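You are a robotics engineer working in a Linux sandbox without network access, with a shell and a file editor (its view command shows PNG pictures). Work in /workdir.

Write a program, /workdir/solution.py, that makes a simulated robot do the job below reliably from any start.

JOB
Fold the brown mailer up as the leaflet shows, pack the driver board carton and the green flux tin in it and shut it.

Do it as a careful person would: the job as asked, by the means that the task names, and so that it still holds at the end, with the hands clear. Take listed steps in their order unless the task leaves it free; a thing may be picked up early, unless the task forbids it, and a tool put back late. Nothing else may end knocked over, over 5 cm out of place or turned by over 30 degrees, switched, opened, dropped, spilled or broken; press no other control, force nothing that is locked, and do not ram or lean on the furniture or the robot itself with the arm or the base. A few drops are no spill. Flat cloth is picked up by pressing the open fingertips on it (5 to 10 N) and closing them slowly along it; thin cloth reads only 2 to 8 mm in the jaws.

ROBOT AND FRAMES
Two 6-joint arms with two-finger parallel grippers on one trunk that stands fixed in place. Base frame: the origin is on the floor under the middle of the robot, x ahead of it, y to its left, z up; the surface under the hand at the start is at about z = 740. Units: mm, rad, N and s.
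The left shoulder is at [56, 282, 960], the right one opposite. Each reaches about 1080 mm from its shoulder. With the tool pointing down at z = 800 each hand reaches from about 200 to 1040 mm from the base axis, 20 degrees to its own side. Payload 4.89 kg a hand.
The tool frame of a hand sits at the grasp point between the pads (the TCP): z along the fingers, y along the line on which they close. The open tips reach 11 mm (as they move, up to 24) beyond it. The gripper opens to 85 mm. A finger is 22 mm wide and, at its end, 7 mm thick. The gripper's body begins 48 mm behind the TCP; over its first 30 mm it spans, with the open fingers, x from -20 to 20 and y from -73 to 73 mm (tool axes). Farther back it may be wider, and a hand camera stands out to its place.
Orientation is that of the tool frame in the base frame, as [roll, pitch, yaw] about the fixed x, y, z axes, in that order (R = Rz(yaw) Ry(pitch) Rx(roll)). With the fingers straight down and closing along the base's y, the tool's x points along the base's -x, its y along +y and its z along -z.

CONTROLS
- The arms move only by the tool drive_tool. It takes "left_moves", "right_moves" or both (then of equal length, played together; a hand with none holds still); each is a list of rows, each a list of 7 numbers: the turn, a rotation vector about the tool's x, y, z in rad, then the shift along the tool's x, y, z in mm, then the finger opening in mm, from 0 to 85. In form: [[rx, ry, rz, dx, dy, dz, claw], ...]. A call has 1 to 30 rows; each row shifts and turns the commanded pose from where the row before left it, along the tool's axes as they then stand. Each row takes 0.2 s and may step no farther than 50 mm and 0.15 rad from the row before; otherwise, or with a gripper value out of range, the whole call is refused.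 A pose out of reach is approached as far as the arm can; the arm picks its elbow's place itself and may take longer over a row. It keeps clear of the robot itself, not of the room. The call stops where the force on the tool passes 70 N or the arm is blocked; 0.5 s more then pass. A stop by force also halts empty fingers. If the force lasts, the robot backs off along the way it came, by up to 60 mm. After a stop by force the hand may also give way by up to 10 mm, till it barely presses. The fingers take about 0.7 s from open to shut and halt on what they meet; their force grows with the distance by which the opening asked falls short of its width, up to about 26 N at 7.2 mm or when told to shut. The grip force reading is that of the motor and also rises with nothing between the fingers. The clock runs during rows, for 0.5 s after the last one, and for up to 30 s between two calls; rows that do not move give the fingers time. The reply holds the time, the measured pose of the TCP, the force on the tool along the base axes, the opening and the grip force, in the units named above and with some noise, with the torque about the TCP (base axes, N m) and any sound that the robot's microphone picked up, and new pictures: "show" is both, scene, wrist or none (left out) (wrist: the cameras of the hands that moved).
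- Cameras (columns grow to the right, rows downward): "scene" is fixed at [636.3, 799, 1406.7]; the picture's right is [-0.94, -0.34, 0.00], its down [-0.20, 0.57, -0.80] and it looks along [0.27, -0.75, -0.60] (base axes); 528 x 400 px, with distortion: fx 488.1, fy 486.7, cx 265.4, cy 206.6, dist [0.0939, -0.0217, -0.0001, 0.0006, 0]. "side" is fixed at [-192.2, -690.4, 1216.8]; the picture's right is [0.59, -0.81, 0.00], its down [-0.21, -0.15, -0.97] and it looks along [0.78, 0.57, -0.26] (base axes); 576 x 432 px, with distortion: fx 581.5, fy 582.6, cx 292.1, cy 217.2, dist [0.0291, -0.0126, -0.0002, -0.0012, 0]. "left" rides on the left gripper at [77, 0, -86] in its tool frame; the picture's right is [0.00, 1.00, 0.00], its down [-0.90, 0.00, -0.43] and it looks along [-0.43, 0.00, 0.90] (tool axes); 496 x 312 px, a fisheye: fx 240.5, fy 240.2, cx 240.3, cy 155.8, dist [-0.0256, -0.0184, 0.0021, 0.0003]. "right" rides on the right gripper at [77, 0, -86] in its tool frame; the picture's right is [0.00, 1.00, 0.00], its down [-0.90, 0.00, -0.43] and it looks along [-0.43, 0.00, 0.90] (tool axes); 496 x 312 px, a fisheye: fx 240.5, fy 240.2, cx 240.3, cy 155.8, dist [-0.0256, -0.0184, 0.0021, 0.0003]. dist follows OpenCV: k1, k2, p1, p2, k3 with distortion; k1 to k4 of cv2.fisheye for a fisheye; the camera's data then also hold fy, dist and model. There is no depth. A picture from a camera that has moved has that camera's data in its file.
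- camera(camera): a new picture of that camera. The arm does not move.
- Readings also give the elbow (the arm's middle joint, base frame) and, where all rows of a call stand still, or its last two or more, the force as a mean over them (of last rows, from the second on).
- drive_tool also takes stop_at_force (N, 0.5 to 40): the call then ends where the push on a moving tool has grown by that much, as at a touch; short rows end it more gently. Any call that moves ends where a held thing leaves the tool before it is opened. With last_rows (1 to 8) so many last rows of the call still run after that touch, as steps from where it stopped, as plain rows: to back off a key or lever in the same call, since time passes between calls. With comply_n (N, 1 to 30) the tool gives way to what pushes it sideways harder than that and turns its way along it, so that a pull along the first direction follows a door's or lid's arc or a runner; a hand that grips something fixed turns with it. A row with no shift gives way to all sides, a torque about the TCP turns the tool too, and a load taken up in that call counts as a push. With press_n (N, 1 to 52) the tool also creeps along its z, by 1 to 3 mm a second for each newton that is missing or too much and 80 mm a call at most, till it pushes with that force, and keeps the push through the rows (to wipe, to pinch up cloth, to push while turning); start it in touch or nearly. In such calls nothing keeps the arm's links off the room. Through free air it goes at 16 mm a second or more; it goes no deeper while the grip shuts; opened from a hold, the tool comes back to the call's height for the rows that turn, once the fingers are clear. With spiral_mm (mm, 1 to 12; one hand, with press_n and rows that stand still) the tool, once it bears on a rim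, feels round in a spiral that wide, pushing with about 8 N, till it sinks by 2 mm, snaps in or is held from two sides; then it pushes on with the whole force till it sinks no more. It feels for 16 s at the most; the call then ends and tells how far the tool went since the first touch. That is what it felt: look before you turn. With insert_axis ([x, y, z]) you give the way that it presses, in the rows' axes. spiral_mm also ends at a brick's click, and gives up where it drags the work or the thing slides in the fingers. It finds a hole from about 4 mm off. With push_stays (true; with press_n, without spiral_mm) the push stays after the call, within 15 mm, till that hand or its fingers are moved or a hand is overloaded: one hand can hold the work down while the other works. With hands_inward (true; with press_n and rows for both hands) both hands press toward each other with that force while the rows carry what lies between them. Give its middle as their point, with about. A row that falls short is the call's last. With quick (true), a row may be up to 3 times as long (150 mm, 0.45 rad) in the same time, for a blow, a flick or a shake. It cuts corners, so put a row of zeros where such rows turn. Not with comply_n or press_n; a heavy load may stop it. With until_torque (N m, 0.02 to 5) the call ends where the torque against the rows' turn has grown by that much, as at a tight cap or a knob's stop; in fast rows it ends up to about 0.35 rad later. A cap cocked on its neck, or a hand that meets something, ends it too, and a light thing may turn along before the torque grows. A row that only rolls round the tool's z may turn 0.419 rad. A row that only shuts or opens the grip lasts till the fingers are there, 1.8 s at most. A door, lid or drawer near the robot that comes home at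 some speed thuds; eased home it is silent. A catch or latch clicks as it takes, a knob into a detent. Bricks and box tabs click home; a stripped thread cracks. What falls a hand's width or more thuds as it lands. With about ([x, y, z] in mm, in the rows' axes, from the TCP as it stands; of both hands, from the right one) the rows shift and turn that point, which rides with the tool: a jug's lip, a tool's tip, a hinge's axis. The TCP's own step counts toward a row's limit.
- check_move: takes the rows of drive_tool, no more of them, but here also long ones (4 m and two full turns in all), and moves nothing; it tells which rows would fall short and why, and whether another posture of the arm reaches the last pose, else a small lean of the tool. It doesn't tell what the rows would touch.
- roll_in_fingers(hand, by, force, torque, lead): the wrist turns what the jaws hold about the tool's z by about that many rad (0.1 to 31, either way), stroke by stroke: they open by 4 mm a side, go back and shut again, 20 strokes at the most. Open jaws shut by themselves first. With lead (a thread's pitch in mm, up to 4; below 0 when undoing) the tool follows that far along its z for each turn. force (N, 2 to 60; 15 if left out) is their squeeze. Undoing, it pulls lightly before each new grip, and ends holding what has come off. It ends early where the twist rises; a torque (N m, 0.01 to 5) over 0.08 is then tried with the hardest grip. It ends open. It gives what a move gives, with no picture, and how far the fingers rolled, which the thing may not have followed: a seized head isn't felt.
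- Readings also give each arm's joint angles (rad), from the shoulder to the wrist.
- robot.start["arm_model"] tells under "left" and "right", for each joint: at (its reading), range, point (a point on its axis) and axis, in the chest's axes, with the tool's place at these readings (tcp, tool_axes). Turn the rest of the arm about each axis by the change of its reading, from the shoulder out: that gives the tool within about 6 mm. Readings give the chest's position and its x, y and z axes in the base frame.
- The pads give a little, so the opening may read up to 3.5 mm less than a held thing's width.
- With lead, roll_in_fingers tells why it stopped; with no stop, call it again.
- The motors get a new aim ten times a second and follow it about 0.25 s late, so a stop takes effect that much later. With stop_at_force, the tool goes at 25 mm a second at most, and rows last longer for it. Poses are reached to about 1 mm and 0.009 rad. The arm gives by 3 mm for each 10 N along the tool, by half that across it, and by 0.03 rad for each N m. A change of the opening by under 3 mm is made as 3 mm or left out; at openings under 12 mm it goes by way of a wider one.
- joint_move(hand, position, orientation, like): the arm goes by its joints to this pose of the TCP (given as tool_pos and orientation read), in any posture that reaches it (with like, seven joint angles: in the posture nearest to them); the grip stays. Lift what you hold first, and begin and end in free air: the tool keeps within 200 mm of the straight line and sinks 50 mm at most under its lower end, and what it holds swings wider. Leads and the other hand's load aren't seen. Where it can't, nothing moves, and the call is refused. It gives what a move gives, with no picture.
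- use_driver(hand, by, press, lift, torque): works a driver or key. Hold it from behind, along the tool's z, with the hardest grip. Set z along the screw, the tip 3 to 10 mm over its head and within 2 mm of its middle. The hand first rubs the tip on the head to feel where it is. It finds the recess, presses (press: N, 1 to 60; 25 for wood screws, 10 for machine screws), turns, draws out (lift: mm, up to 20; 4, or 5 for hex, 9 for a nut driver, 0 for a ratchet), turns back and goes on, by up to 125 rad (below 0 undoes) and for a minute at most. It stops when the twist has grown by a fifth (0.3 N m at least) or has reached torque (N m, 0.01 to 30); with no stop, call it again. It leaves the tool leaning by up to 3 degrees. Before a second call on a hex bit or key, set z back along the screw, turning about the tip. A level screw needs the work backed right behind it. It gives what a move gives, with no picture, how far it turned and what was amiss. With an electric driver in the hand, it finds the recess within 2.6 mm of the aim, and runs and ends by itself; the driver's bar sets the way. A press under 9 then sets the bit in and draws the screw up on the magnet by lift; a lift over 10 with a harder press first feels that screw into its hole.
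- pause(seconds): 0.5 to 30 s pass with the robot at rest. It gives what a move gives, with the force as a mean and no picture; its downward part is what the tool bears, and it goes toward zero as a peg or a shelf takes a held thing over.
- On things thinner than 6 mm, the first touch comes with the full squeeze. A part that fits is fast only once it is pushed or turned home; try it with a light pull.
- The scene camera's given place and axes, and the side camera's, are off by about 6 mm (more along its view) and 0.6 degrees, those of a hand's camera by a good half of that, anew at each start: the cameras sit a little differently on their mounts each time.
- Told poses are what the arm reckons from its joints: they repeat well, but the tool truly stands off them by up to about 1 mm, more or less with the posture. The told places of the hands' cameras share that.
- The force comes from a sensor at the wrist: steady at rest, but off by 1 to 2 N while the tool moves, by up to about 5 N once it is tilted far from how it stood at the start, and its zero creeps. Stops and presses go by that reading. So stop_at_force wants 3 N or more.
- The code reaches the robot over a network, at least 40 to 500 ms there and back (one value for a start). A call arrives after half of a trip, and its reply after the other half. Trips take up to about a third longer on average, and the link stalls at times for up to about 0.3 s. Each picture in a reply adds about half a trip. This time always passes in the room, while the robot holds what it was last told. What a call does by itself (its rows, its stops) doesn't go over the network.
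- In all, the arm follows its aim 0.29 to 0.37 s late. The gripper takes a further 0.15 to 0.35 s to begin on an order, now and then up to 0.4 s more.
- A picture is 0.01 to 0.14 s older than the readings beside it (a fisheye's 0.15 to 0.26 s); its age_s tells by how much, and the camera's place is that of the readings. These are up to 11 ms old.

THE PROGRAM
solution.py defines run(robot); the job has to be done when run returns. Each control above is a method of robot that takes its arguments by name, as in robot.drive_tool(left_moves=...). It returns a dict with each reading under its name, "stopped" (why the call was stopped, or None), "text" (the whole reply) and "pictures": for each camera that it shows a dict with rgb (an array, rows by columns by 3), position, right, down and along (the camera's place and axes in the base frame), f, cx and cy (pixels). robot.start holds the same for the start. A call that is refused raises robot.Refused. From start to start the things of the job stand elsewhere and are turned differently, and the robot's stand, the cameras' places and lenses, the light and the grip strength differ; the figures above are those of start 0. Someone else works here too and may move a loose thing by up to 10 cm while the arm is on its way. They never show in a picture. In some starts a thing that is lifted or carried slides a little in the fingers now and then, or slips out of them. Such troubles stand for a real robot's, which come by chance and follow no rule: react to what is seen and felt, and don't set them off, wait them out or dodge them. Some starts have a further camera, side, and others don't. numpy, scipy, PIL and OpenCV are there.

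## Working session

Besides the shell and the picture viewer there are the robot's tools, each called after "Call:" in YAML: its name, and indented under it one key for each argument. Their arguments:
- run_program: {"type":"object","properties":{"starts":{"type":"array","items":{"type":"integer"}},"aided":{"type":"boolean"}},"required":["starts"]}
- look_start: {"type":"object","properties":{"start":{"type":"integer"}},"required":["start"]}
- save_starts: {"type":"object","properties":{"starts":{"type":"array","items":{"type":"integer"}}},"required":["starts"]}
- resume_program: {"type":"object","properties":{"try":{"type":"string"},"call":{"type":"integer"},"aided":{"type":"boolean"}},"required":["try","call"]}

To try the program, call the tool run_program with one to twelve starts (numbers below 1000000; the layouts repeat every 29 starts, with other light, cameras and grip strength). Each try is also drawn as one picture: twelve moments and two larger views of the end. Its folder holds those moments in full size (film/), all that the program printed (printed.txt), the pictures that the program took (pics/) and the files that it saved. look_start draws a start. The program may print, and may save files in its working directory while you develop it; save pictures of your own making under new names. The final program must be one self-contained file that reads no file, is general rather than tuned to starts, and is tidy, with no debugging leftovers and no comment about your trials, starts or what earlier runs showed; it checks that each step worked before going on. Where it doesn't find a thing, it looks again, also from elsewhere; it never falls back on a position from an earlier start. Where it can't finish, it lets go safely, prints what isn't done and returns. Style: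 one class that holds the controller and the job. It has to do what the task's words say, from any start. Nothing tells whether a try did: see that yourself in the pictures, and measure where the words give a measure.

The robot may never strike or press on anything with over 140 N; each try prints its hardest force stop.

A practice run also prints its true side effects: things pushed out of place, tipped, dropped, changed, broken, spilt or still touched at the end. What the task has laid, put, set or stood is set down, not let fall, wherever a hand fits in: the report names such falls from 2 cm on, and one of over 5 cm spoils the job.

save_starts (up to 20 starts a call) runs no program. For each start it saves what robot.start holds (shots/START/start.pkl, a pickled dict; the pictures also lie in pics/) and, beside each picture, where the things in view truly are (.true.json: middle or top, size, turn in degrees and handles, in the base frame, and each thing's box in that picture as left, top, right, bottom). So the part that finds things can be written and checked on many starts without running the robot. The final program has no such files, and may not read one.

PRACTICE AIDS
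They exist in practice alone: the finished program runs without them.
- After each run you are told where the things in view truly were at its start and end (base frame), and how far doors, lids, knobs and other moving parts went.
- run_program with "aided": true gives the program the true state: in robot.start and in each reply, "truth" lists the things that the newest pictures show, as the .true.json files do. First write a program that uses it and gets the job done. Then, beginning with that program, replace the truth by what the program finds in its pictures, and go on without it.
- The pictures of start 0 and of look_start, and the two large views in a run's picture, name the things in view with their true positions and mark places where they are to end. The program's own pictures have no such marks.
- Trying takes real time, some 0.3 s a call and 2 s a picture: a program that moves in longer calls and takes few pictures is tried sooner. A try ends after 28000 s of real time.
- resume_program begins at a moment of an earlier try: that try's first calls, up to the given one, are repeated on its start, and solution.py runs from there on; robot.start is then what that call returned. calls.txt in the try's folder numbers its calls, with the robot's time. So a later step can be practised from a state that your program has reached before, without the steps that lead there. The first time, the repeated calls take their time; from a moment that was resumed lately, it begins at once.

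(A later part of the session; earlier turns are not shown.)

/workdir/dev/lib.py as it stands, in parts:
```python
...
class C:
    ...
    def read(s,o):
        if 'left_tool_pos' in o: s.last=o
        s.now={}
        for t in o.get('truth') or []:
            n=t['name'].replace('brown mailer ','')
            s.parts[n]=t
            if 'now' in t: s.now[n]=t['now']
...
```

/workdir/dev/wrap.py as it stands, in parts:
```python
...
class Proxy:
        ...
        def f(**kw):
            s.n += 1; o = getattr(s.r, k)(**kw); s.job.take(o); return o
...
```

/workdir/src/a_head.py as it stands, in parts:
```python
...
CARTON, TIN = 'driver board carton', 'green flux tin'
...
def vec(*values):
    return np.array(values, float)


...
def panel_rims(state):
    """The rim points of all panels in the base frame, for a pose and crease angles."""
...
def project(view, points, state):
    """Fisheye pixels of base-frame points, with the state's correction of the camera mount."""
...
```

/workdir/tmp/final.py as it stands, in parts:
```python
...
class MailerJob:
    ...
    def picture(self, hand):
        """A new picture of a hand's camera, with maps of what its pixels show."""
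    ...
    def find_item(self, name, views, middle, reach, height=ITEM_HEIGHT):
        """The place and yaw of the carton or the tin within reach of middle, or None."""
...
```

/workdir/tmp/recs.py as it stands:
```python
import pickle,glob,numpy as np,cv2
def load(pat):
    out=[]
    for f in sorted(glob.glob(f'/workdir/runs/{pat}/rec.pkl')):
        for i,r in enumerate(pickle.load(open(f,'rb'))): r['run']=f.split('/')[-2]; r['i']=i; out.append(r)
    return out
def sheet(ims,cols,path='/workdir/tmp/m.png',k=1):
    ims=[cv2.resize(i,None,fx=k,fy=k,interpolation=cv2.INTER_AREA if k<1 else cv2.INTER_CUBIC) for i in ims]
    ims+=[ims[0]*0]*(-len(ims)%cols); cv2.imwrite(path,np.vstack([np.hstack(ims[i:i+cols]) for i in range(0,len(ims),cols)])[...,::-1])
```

```bash
cd /workdir && echo == 0; grep -e '# fit' -e stroke runs/035_start0/log.txt | cut -c1-135 | head -34; echo == 3; sed -n '/## 2/,/## 5/p' runs/035_start3/log.txt | cut -c1-150
```

```text
== 0
# fit 4 share 0.53 at [820.5 221.4 135.2] box(-1 -4 1)-0.2 
# fit 4 share 0.53 at [820.7 220.8 135. ] box(-1 -4 1)-0.0 
# fit 1 share 0.67 at [819.4 219.  135.2] box(-0 -6 1)-0.2 
  27 58s stroke:801 L(-16 9 16)g0F(1 2 1) RF(-0 0 -0) box(-0 -6 1)-0.2   
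  28 63s stroke:802 L(73 76 6)g0F(1 1 0) RF(-0 0 -0) box(10 2 2)0.8   
  29 64s stroke:804 L(74 75 58)g0F(1 1 1) RF(-1 0 -0) box(10 2 2)0.8   
# fit 1 share 0.62 at [808.7 218.  135.1] box(3 -7 2)0.9 
  32 72s stroke:801 L(-13 12 16)g0F(1 1 1) RF(-0 -0 -0) box(3 -7 2)0.9   
  33 76s stroke:802 L(64 64 5)g0F(1 -0 3) RF(-0 -0 -0) box(14 -0 2)0.9   
  34 77s stroke:804 L(64 65 58)g0F(1 1 1) RF(-0 -0 -0) box(14 -0 2)0.9   
# fit 1 share 0.62 at [797.1 221.4 135.4] box(3 -6 2)0.6 
  37 85s stroke:801 L(-11 13 16)g0F(1 1 1) RF(-0 0 -0) box(3 -6 2)0.6   
  38 89s stroke:802 L(51 57 5)g0F(1 2 3) RF(-1 -0 -0) box(29 12 1)1.6   
  39 90s stroke:804 L(51 58 58)g0F(2 1 1) RF(-1 -0 -0) box(29 12 2)1.6   
# fit 1 share 0.67 at [764.3 229.8 137.3] box(-1 -5 2)-0.3 
  42 99s stroke:801 L(-18 -91 16)g0F(2 1 2) R(12 128 16)g0F(-0 0 -0) box(-1 -5 2)-0.3   
  44 109s stroke:802 L(122 36 5)g0F(2 -0 3) R(-97 29 5)g0F(-1 2 2) box(29 -17 1)41.7   
  45 111s stroke:804 L(122 36 58)g0F(2 1 1) R(-97 28 57)g0F(-0 0 -1) box(29 -17 2)41.7   
# fit 1 share 0.62 at [751.3 256.4 178.6] box(-4 -6 2)0.4 
  48 120s stroke:801 L(-85 -55 16)g0F(2 0 2) R(82 92 16)g0F(-0 0 0) box(-4 -6 2)0.4   
  50 129s stroke:802 L(95 -35 6)g0F(1 -0 3) R(-74 104 6)g0F(0 1 1) box(-1 -16 1)35.4   
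  51 130s stroke:804 L(96 -35 58)g0F(2 1 1) R(-74 104 58)g0F(-0 0 -1) box(-1 -16 2)35.4   
# fit 1 share 0.63 at [ 753.7  267.6 -146.4] box(-2 -4 2)0.4 
  54 139s stroke:801 L(-12 16 17)g0F(2 -1 2) RF(-0 1 -0) box(-2 -4 2)0.4   
  55 143s stroke:802 L(57 36 6)g0F(1 -2 1) RF(-0 0 -0) box(3 -2 1)1.4   
  56 144s stroke:804 L(57 36 58)g0F(1 -1 1) RF(-0 0 -0) box(3 -2 1)1.4   
# fit 1 share 0.63 at [ 751.2  264.1 -146.1] box(-1 -4 1)1.1 
  59 152s stroke:801 L(-11 16 17)g0F(1 -1 2) RF(-0 0 -0) box(-1 -4 1)1.1   
  60 156s stroke:802 L(52 34 6)g0F(1 -1 2) RF(-0 0 -0) box(0 -4 1)1.1   
  61 157s stroke:804 L(52 34 59)g0F(1 -1 1) RF(-0 0 -0) box(0 -4 1)1.1   
# fit 1 share 0.65 at [ 750.   262.8 -145.9] box(-2 -4 1)0.9 
  64 165s stroke:801 L(-11 17 17)g0F(2 -1 2) RF(-0 0 -0) box(-2 -4 1)0.9   
  65 168s stroke:802 L(50 34 6)g0F(1 -1 1) RF(-0 0 -1) box(-1 -3 2)0.9   
  66 170s stroke:804 L(50 34 59)g0F(1 -1 1) RF(-0 0 -0) box(-1 -3 2)0.9   
== 3
## 2 fold_back_wall call 30 68s
  31 77s fold_back_wall:828 L(-99 242 17)g0F(1 3 0) R(30 -96 16)g0F(-1 -3 -1) box(-1 0 2)-0.1   
  32 78s fold_back_wall:832 LF(2 3 1) R(30 -95 -7)g0F(0 -2 -0) box(0 -7 18)-0.1 t20   
  33 80s fold_back_wall:833 L(-57 243 16)g0F(1 3 1) RF(-0 -3 -0) box(-1 -7 18)-0.1 t20   
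  34 81s fold_back_wall:834 LF(1 3 1) R(30 -95 25)g0F(0 -3 -2) box(1 -4 9)-1.1 t9   
  35 84s pin_floor:336 LF(1 3 1) R(76 -23 17)g0F(-1 -3 -2) box(1 -4 8)-1.1 t8   
  36 85s pin_floor:337 LF(1 3 0) R(76 -23 12)g0F(3 -2 21) box(1 -3 1)-1.1 bw=8 l=6  
  37 90s fold_back_wall:836 L(-58 74 191)g0F(2 4 0) RF(3 -2 26) box(1 -2 1)-2.1 bw=82 l=10  
  38 95s fold_back_wall:837 L(34 37 42)g0F(0 3 2) RF(2 -3 26) box(1 -2 1)-2.1 bw=120  
  39 97s fold_back_wall:839 L(35 23 32)g0F(-1 9 6) RF(3 -3 26) box(1 -3 1)-2.1 bw=141 lbe=-11 rbe=-11  
  40 98s fold_back_wall:840 LF(0 3 7) R(77 -23 13)g0F(0 -3 -1) box(1 -4 1)-1.1 bw=142 lbe=-14 rbe=-14  
  41 100s fold_back_wall:841 LF(1 3 7) R(110 -160 21)g0F(1 -3 -2) box(1 -4 1)-1.1 bw=142 lbe=-13 rbe=-13  
  42 105s fold_back_wall:842 L(35 18 26)g0F(0 5 16) RF(1 -3 -2) box(1 -4 1)-1.1 bw=150 lbe=-32 rbe=-32  
  43 110s fold_back_wall:843 L(-130 70 289)g0F(1 1 0) RF(1 -3 -2) box(1 -8 1)-2.1 bw=87 lbe=-32 rbe=-13  
  44 112s look:538 L(-1 -31 334)g85F(-1 0 0) RF(0 -3 -2) box(1 -8 1)-2.1 lbe=-32 rbe=-13  
# look 1.00 {'bw': 90} E=50 box(1 -8 1)-2.1 lbe=-32 rbe=-13
## 3 fold_front_wall call 45 112s
  46 115s fold_front_wall:858 L(-70 -50 190)g0F(-1 0 1) R(40 -99 -24)g0F(1 -3 -1) box(0 0 1)0.0 lbe=-32 rbe=-13  
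  47 118s pin_floor:336 L(-35 31 11)g0F(-1 0 1) RF(1 -3 -1) box(0 0 1)0.0 lbe=-13 rbe=-13  
  48 119s pin_floor:337 L(-35 31 7)g0F(-2 -4 23) RF(0 -3 -1) box(0 0 1)0.0 lbe=-13 rbe=-13  
  49 123s fold_front_wall:861 LF(-0 -1 25) R(39 -28 37)g0F(-3 -4 2) box(1 2 1)1.0 fw=136 lbe=-13 rbe=-13  
  50 125s fold_front_wall:862 L(-109 -9 139)g0F(1 2 0) RF(-2 -1 -0) box(-6 48 1)12.0 fw=73 lbe=-13 rbe=-13  
  51 131s fold_front_wall:863 LF(1 2 1) R(40 -18 19)g0F(-1 -0 -0) box(-7 56 1)14.0 fw=71 lbe=-13 rbe=-13  
  52 135s fold_front_wall:864 LF(1 2 0) R(189 -69 181)g0F(-3 1 -1) box(-7 56 1)14.0 fw=69 lbe=-13 rbe=-13  
  53 137s look:538 L(-0 -30 334)g85F(-1 0 0) RF(-2 -0 -1) box(-7 56 1)14.0 fw=69 lbe=-13 rbe=-13  
# look 1.00 {'fw': 90} E=42 box(-7 56 1)14.0 fw=69 lbe=-13 rbe=-13
# FAILED Failed('the front wall has sprung back to 69 degrees')
  55 139s withdraw:315 L(-18 -97 429)g85F(-1 1 0) RF(-2 -0 -1) box(0 0 1)0.0 lbe=-13 rbe=-13  
  56 142s withdraw:316 L(-190 -70 180)g0F(-0 1 1) RF(-2 0 -1) box(0 0 1)0.0 lbe=-13 rbe=-13  
  57 143s withdraw:315 LF(0 2 1) R(202 -198 261)g0F(-2 1 -1) box(0 0 1)0.0 lbe=-13 rbe=-13  
  58 145s withdraw:316 LF(-0 1 1) R(190 -69 181)g0F(-2 1 -2) box(0 0 1)0.0 lbe=-13 rbe=-13  
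  59 150s fold_front_wall:858 L(-70 -50 189)g0F(-2 1 1) R(40 -116 -21)g0F(7 -49 5) box(0 0 1)0.0 lbe=-13 rbe=-13  
  60 152s pin_floor:336 L(-35 31 11)g0F(-2 0 1) RF(6 -52 4) box(0 0 1)0.0 lbe=-13 rbe=-13  
  61 153s pin_floor:337 L(-35 31 7)g0F(-5 -3 20) RF(6 -51 3) box(0 0 1)0.0 lbe=-13 rbe=-13  
  62 158s fold_front_wall:861 LF(-4 -3 26) R(40 -29 36)g0F(-0 -5 2) box(0 1 1)0.0 fw=137 bw=83 lfe=-4 lbe=-13 rfe=-4 rbe=-13  
  63 160s fold_front_wall:862 L(-110 -8 138)g0F(1 1 1) RF(-1 -1 3) box(-0 3 1)1.0 fw=137 bw=83 lfe=-5 lbe=-13 rfe=-5 rbe=-13  
  64 165s fold_front_wall:863 LF(0 1 1) R(40 -18 19)g0F(-1 0 -1) box(-5 48 2)11.0 fw=81 bw=80 lbe=-13 rbe=-13  
  65 169s fold_front_wall:864 LF(0 1 1) R(189 -70 182)g0F(-2 1 -1) box(-5 48 1)11.0 fw=78 bw=80 lbe=-13 rbe=-13  
  66 172s look:538 L(0 -30 336)g85F(-1 0 -0) RF(-2 1 -2) box(-5 48 1)11.0 fw=78 bw=80 lbe=-13 rbe=-13  
# look 1.00 {'fw': 90} E=98 box(-5 48 1)11.0 fw=78 bw=80 lbe=-13 rbe=-13
## 4 pull_to_edge call 67 172s
  68 177s pull_to_edge:884 L(-30 -61 31)g50F(0 1 -0) RF(-2 1 -1) box(0 0 1)0.0 bw=80 lbe=-13 rbe=-13  
  69 179s pull_to_edge:885 L(-30 -59 30)g3F(1 0 0) RF(-2 1 -2) box(-1 -2 2)0.0 fw=90 bw=80 lbe=-13 rbe=-13  
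  70 182s carry:875 L(-30 -58 31)g3F(1 2 0) RF(-3 0 -1) box(-0 -1 2)0.0 fw=90 bw=79 lbe=-13 rbe=-13  
  71 184s pull_to_edge:887 L(-29 -58 31)g30F(0 1 0) RF(-2 0 -1) box(-0 -2 1)0.0 bw=79 lbe=-13 rbe=-13  
  72 187s pull_to_edge:888 L(-59 -41 131)g30F(1 2 -0) RF(-2 -0 -1) box(-0 -2 1)0.0 bw=79 lbe=-13 rbe=-13  
  73 189s look:538 L(-1 -31 336)g85F(-1 0 -0) RF(-2 -0 -1) box(-0 -2 1)0.0 bw=79 lbe=-13 rbe=-13  
# look 1.00 {} E=26 box(-0 -2 1)0.0 bw=79 lbe=-13 rbe=-13
## 5 fold_ears_right call 74 189s
```

```bash
cd /workdir && grep -h -e '^\[held\]' -e '^\[back\]' -e '^\[front\]' runs/01[2-9]_start3/log.txt | sed 's/ LF(.*|/ |/' | cut -c1-150 | head -14; echo; sed -n '/## 6/,/FAILED/p' runs/035_start3/log.txt | cut -c1-170; tail -4 runs/035_start28/calls.txt; tail -4 runs/035_start28/log.txt | cut -c1-150; cat runs/035_start28/printed.txt | cut -c1-100
```

```text
[back] 44s L(-111.7 132.1 107.2)g0F(2.4 3.9 0.7) R(-10.8 -16.0 11.9)g0F(2.2 -4.1 14.5) |box(0 0 1)0 bw=1 fw=-1 llW=19 l=-1 row=1
[back] 58s L(-111.3 132.5 107.3)g0F(2.1 3.2 0.8) R(-10.9 -15.9 11.9)g0F(1.5 -3.5 14.3) |box(0 0 1)0 bw=1 fw=-1 llW=19 l=-1 row=1
[back] 68s L(-111.1 132.6 107.7)g0F(1.6 3.6 0.9) R(-11.0 -15.9 12.0)g0F(1.4 -3.3 14.1) |box(0 0 1)0 bw=1 fw=-1 llW=19 l=-1 row=1
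[back] 61s |box(1 -3 1)-1 bw=76 fw=-1 l=1 tf=2
[front] 83s |box(2 5 1)3 bw=73 fw=77 l=1
[held] 64s L(-15.4 20.5 2.6)g0e(0 0 -8)F(0.9 -2.6 16.1) R(25.9 -141.7 -29.0)g0F(0.1 -2.8 -1.1) |box(-268 -200 -685)-112 t151 
[back] 67s |box(-268 -200 -685)-112 t151 
[held] 64s L(34.9 24.3 20.4)g0e(-0 0 -6)F(1.1 1.5 27.6) R(40.4 -140.1 -19.7)g0F(0.4 -3.0 -1.2) |box(1 -4 1)-1 bw=153 fw=-1 lbe=-43 l=1 rbe=-43 tf=1
[held] 89s |box(1 12 1)3 bw=86 fw=146 lbe=-21 lfe=-20 rbe=-20 rfe=-20
[front] 92s |box(0 24 1)6 fw=85 lbe=-21 lfe=-6 rfe=-6 tf=1

## 6 fold_side_wall_right call 86 226s
  87 228s fold_side_wall:932 LF(2 1 24) R(239 -46 -26)g0F(-2 1 -1) box(0 0 1)0.0 bw=82 lbe=-13  
  88 233s fold_side_wall:933 LF(2 2 25) R(105 -39 109)g0F(-1 -0 -1) box(0 0 1)0.0 bw=81 lbe=-13 rfe=88 rbe=88 row=85 rwt=6 riw=5  
  89 237s fold_side_wall:934 LF(2 2 26) R(50 -12 18)g0F(-9 -7 12) box(0 0 1)0.0 bw=80 lbe=-13 rfe=89 rbe=89 row=89 rwt=42 riw=106  
  90 239s fold_side_wall:938 L(-29 -1 6)g0F(4 -2 45) RF(-9 -5 11) box(0 0 1)0.0 bw=80 lbe=-13 rfe=89 rbe=89 row=89 rwt=40 riw=108  
  91 241s fold_side_wall:939 LF(13 -0 46) R(66 -11 16)g0F(-26 0 -5) box(4 1 1)0.0 bw=80 lbe=-13 rfe=89 rbe=90 row=90 rwt=44 riw=118  
  92 244s fold_side_wall:940 LF(14 -0 46) R(73 -11 15)g0F(-20 -0 -7) box(4 1 1)0.0 bw=81 lbe=-13 rfe=90 rbe=89 row=90 rwt=52 riw=118  
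  93 246s fold_side_wall:941 LF(12 0 45) R(48 -5 25)g0F(1 -1 0) box(4 1 1)0.0 bw=81 lbe=-13 rfe=89 rbe=89 row=88 rwt=42 riw=96  
  94 248s fold_side_wall:942 LF(12 0 45) R(80 5 64)g0F(-1 0 0) box(4 1 1)0.0 bw=81 lbe=-13 row=47 rwt=29 riw=67  
  95 251s fold_side_wall:944 LF(11 2 44) R(80 5 22)g0F(-0 -3 20) box(3 1 1)0.0 bw=81 lbe=-13 row=34 rwt=35 riw=88  
  96 252s fold_side_wall:945 LF(11 1 45) R(80 5 52)g0F(-2 -0 -1) box(3 1 1)0.0 bw=81 lbe=-13 row=39 rwt=29 riw=68  
  97 256s fold_side_wall:946 LF(10 1 45) R(190 -71 180)g0F(-2 1 -1) box(3 1 1)0.0 bw=81 lbe=-13 row=38 rwt=29 riw=68  
# FAILED Failed('the tabs of the right wall did not click home')
89 219.2 s drive_tool
90 220.7 s drive_tool
91 223.3 s drive_tool
92 224.3 s drive_tool
  90 221s withdraw:315 L(-19 -36 389)g0F(-0 0 0) RF(-0 2 0) box(0 0 1)0.0 lbe=-22 rbe=-6  
  91 223s withdraw:316 L(-190 -70 180)g0F(0 -0 0) RF(0 2 0) box(0 0 1)0.0 lbe=-6 rbe=-6  
  92 224s withdraw:315 LF(-0 -0 0) R(112 -133 27)g0F(0 2 0) box(0 0 1)0.0 lbe=-6 rbe=-6  
## end 224s {'rW': 0, 'l': 1, 'rbe': -6, 'fp': 1, 'bw': 84, 'row': 0, 'rwt': 0, 'riw': 0, 'lW': 0, 'low': 0, 'lbe': -6, 'lwt': 0, 'liw': 0, 'lfe': 0, 
Stopped, as a pose is out of reach. Not done: fold the front wall, let the side walls overhang, fold
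```

```bash
cd /workdir && cat > tmp/off.py <<'E'
import sys,json,pickle,time; sys.path.insert(0,'/workdir/tmp')
from recs import *
exec(''.join(open(f).read() for f in sorted(glob.glob('/workdir/src/[a-e]_*.py')))); np.set_printoptions(precision=1,suppress=True,linewidth=200)
class M(MailerJob):
    def __init__(s,r):
        s.state=dict(r['state']); s.table_tint=dict(r['tint']); s.robot=s; s.edge=r['edge']; s.items={}
    def camera(s,camera): return dict(pictures={camera:s.pic})
    def view(s,r):
        s.pic=r['pic']; s.reading=r['o']; return s.picture(r['cam'])
def draw(m,v,k=2):
    im=cv2.resize(v['rgb'],None,fx=k,fy=k,interpolation=cv2.INTER_CUBIC); im[cv2.resize(v['known'],None,fx=k,fy=k)<0.5,2]=160
    for rim in panel_rims(m.state): cv2.polylines(im,[np.int32((project(v,rim[:,0],m.state)*k+(k-1)/2)*16)],True,(255,0,255),1,cv2.LINE_AA,4)
    return im
def crop(m,v,p,r=40,k=3,maps=False):
    c=project(v,vec(*p),m.state); f=lambda a:cv2.resize(cv2.getRectSubPix(a,(2*r,2*r),(float(c[0]),float(c[1]))),None,fx=k,fy=k,interpolation=cv2.INTER_CUBIC)
    return f(np.uint8(255*np.dstack([v['white'],v['green']*.7+v['known']*.3,v['blue']])) if maps else v['rgb'])
E
cat > tmp/u1.py <<'E'
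from off import *
ims=[];ms=[]
for run,idx in(('035_start13',(1,3)),('035_start9',(7,9)),('035_start20',(1,3))):
    R=load(run)
    for i in idx:
        r=R[i]; m=M(r); v=m.view(r); p=r['parts'][CARTON]['centre']; ims.append(crop(m,v,p)); ms.append(crop(m,v,p,maps=True)); print(run,i,r['cam'],r['by'][1],p,r['tint'])
sheet(ims+ms,6)
E
cd tmp && python3 u1.py
```

```text
035_start13 1 right find_things [760.0, -244.0, 748.0] {'left': array([0., 0.], dtype=float32), 'right': array([-0.1,  0. ], dtype=float32)}
035_start13 3 right find_things [760.0, -244.0, 748.0] {'left': array([0., 0.], dtype=float32), 'right': array([-0.1,  0. ], dtype=float32)}
035_start9 7 right find_things [886.0, -90.0, 748.0] {'left': array([ 0., -0.], dtype=float32), 'right': array([-0.1,  0. ], dtype=float32)}
035_start9 9 right find_things [886.0, -90.0, 748.0] {'left': array([ 0., -0.], dtype=float32), 'right': array([-0.1,  0. ], dtype=float32)}
035_start20 1 right find_things [762.0, -85.0, 748.0] {'left': array([0., 0.], dtype=float32), 'right': array([0., 0.], dtype=float32)}
035_start20 3 right find_things [762.0, -85.0, 748.0] {'left': array([0., 0.], dtype=float32), 'right': array([0., 0.], dtype=float32)}
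```

View /workdir/tmp/m.png

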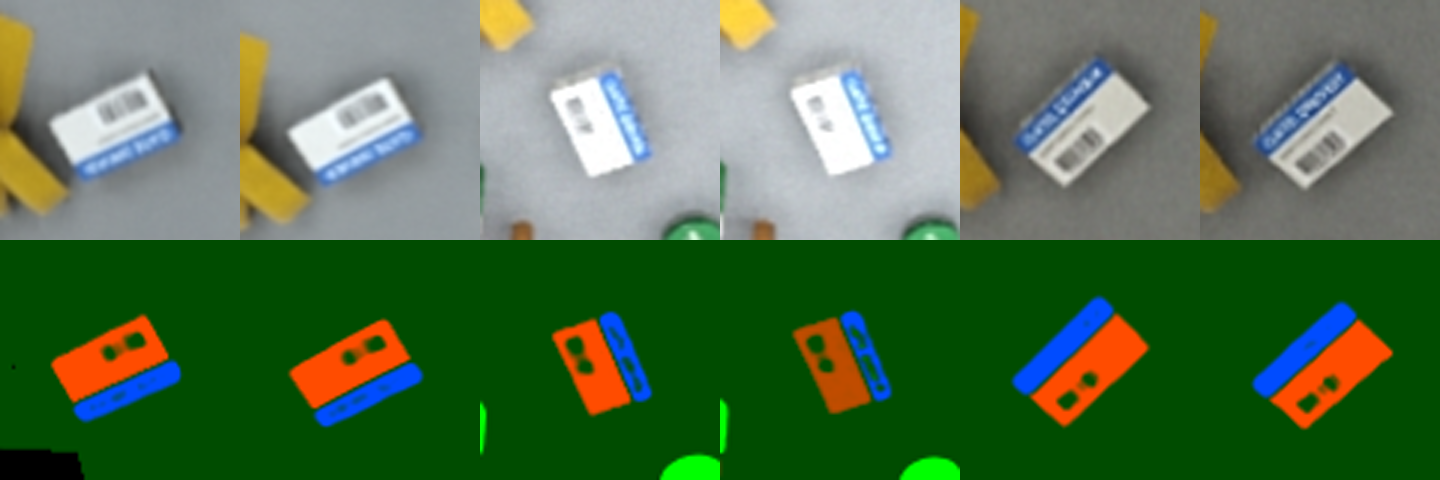

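```bash
cd /workdir/tmp && cat > u2.py <<'E'
from off import *
import off
bm=best_match; log=[]
def spy(*a):
    r=bm(*a); log.append(r); return r
off.best_match=spy
ims=[]
for run,a in(('035_start13',0),('035_start9',6),('035_start20',0)):
    R=load(run)[a:a+4]; m=M(R[0]); m.table_tint=R[1]['tint']; V=[m.view(r) for r in R]; p=R[0]['parts'][CARTON]['centre']
    for vs in (V,V[1::2],V[::2]):
        print(run,p,m.find_item(CARTON,vs,(820,20),340),[(round(float(x[0]),2),int(x[1][0])*3+430,int(x[1][1])*3-370) for x in log[-2:]])
    ims+=[crop(m,v,p,k=2) for v in V[::2]]+[crop(m,v,p,k=2,maps=True) for v in V[::2]]
sheet(ims,6)
E
python3 u2.py
```

```text
035_start13 [760.0, -244.0, 748.0] None [(0.52, 760, -247), (0.52, 616, -187)]
035_start13 [760.0, -244.0, 748.0] (array([ 765., -247.]), np.int64(294)) [(0.8, 766, -247), (0.81, 607, -190)]
035_start13 [760.0, -244.0, 748.0] (array([ 754., -245.]), np.int64(294)) [(0.74, 754, -244), (0.76, 610, -193)]
035_start9 [886.0, -90.0, 748.0] None [(0.47, 886, -88), (0.48, 604, -193)]
035_start9 [886.0, -90.0, 748.0] (array([885., -87.]), np.int64(22)) [(0.63, 883, -88), (0.66, 616, -187)]
035_start9 [886.0, -90.0, 748.0] (array([886., -98.]), np.int64(22)) [(0.72, 886, -97), (0.74, 610, -193)]
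035_start20 [762.0, -85.0, 748.0] (array([763., -86.]), np.int64(136)) [(0.79, 763, -88), (0.8, 610, -184)]
035_start20 [762.0, -85.0, 748.0] (array([763., -84.]), np.int64(136)) [(0.85, 763, -85), (0.85, 610, -187)]
035_start20 [762.0, -85.0, 748.0] (array([764., -89.]), np.int64(136)) [(0.85, 763, -88), (0.84, 613, -193)]
```

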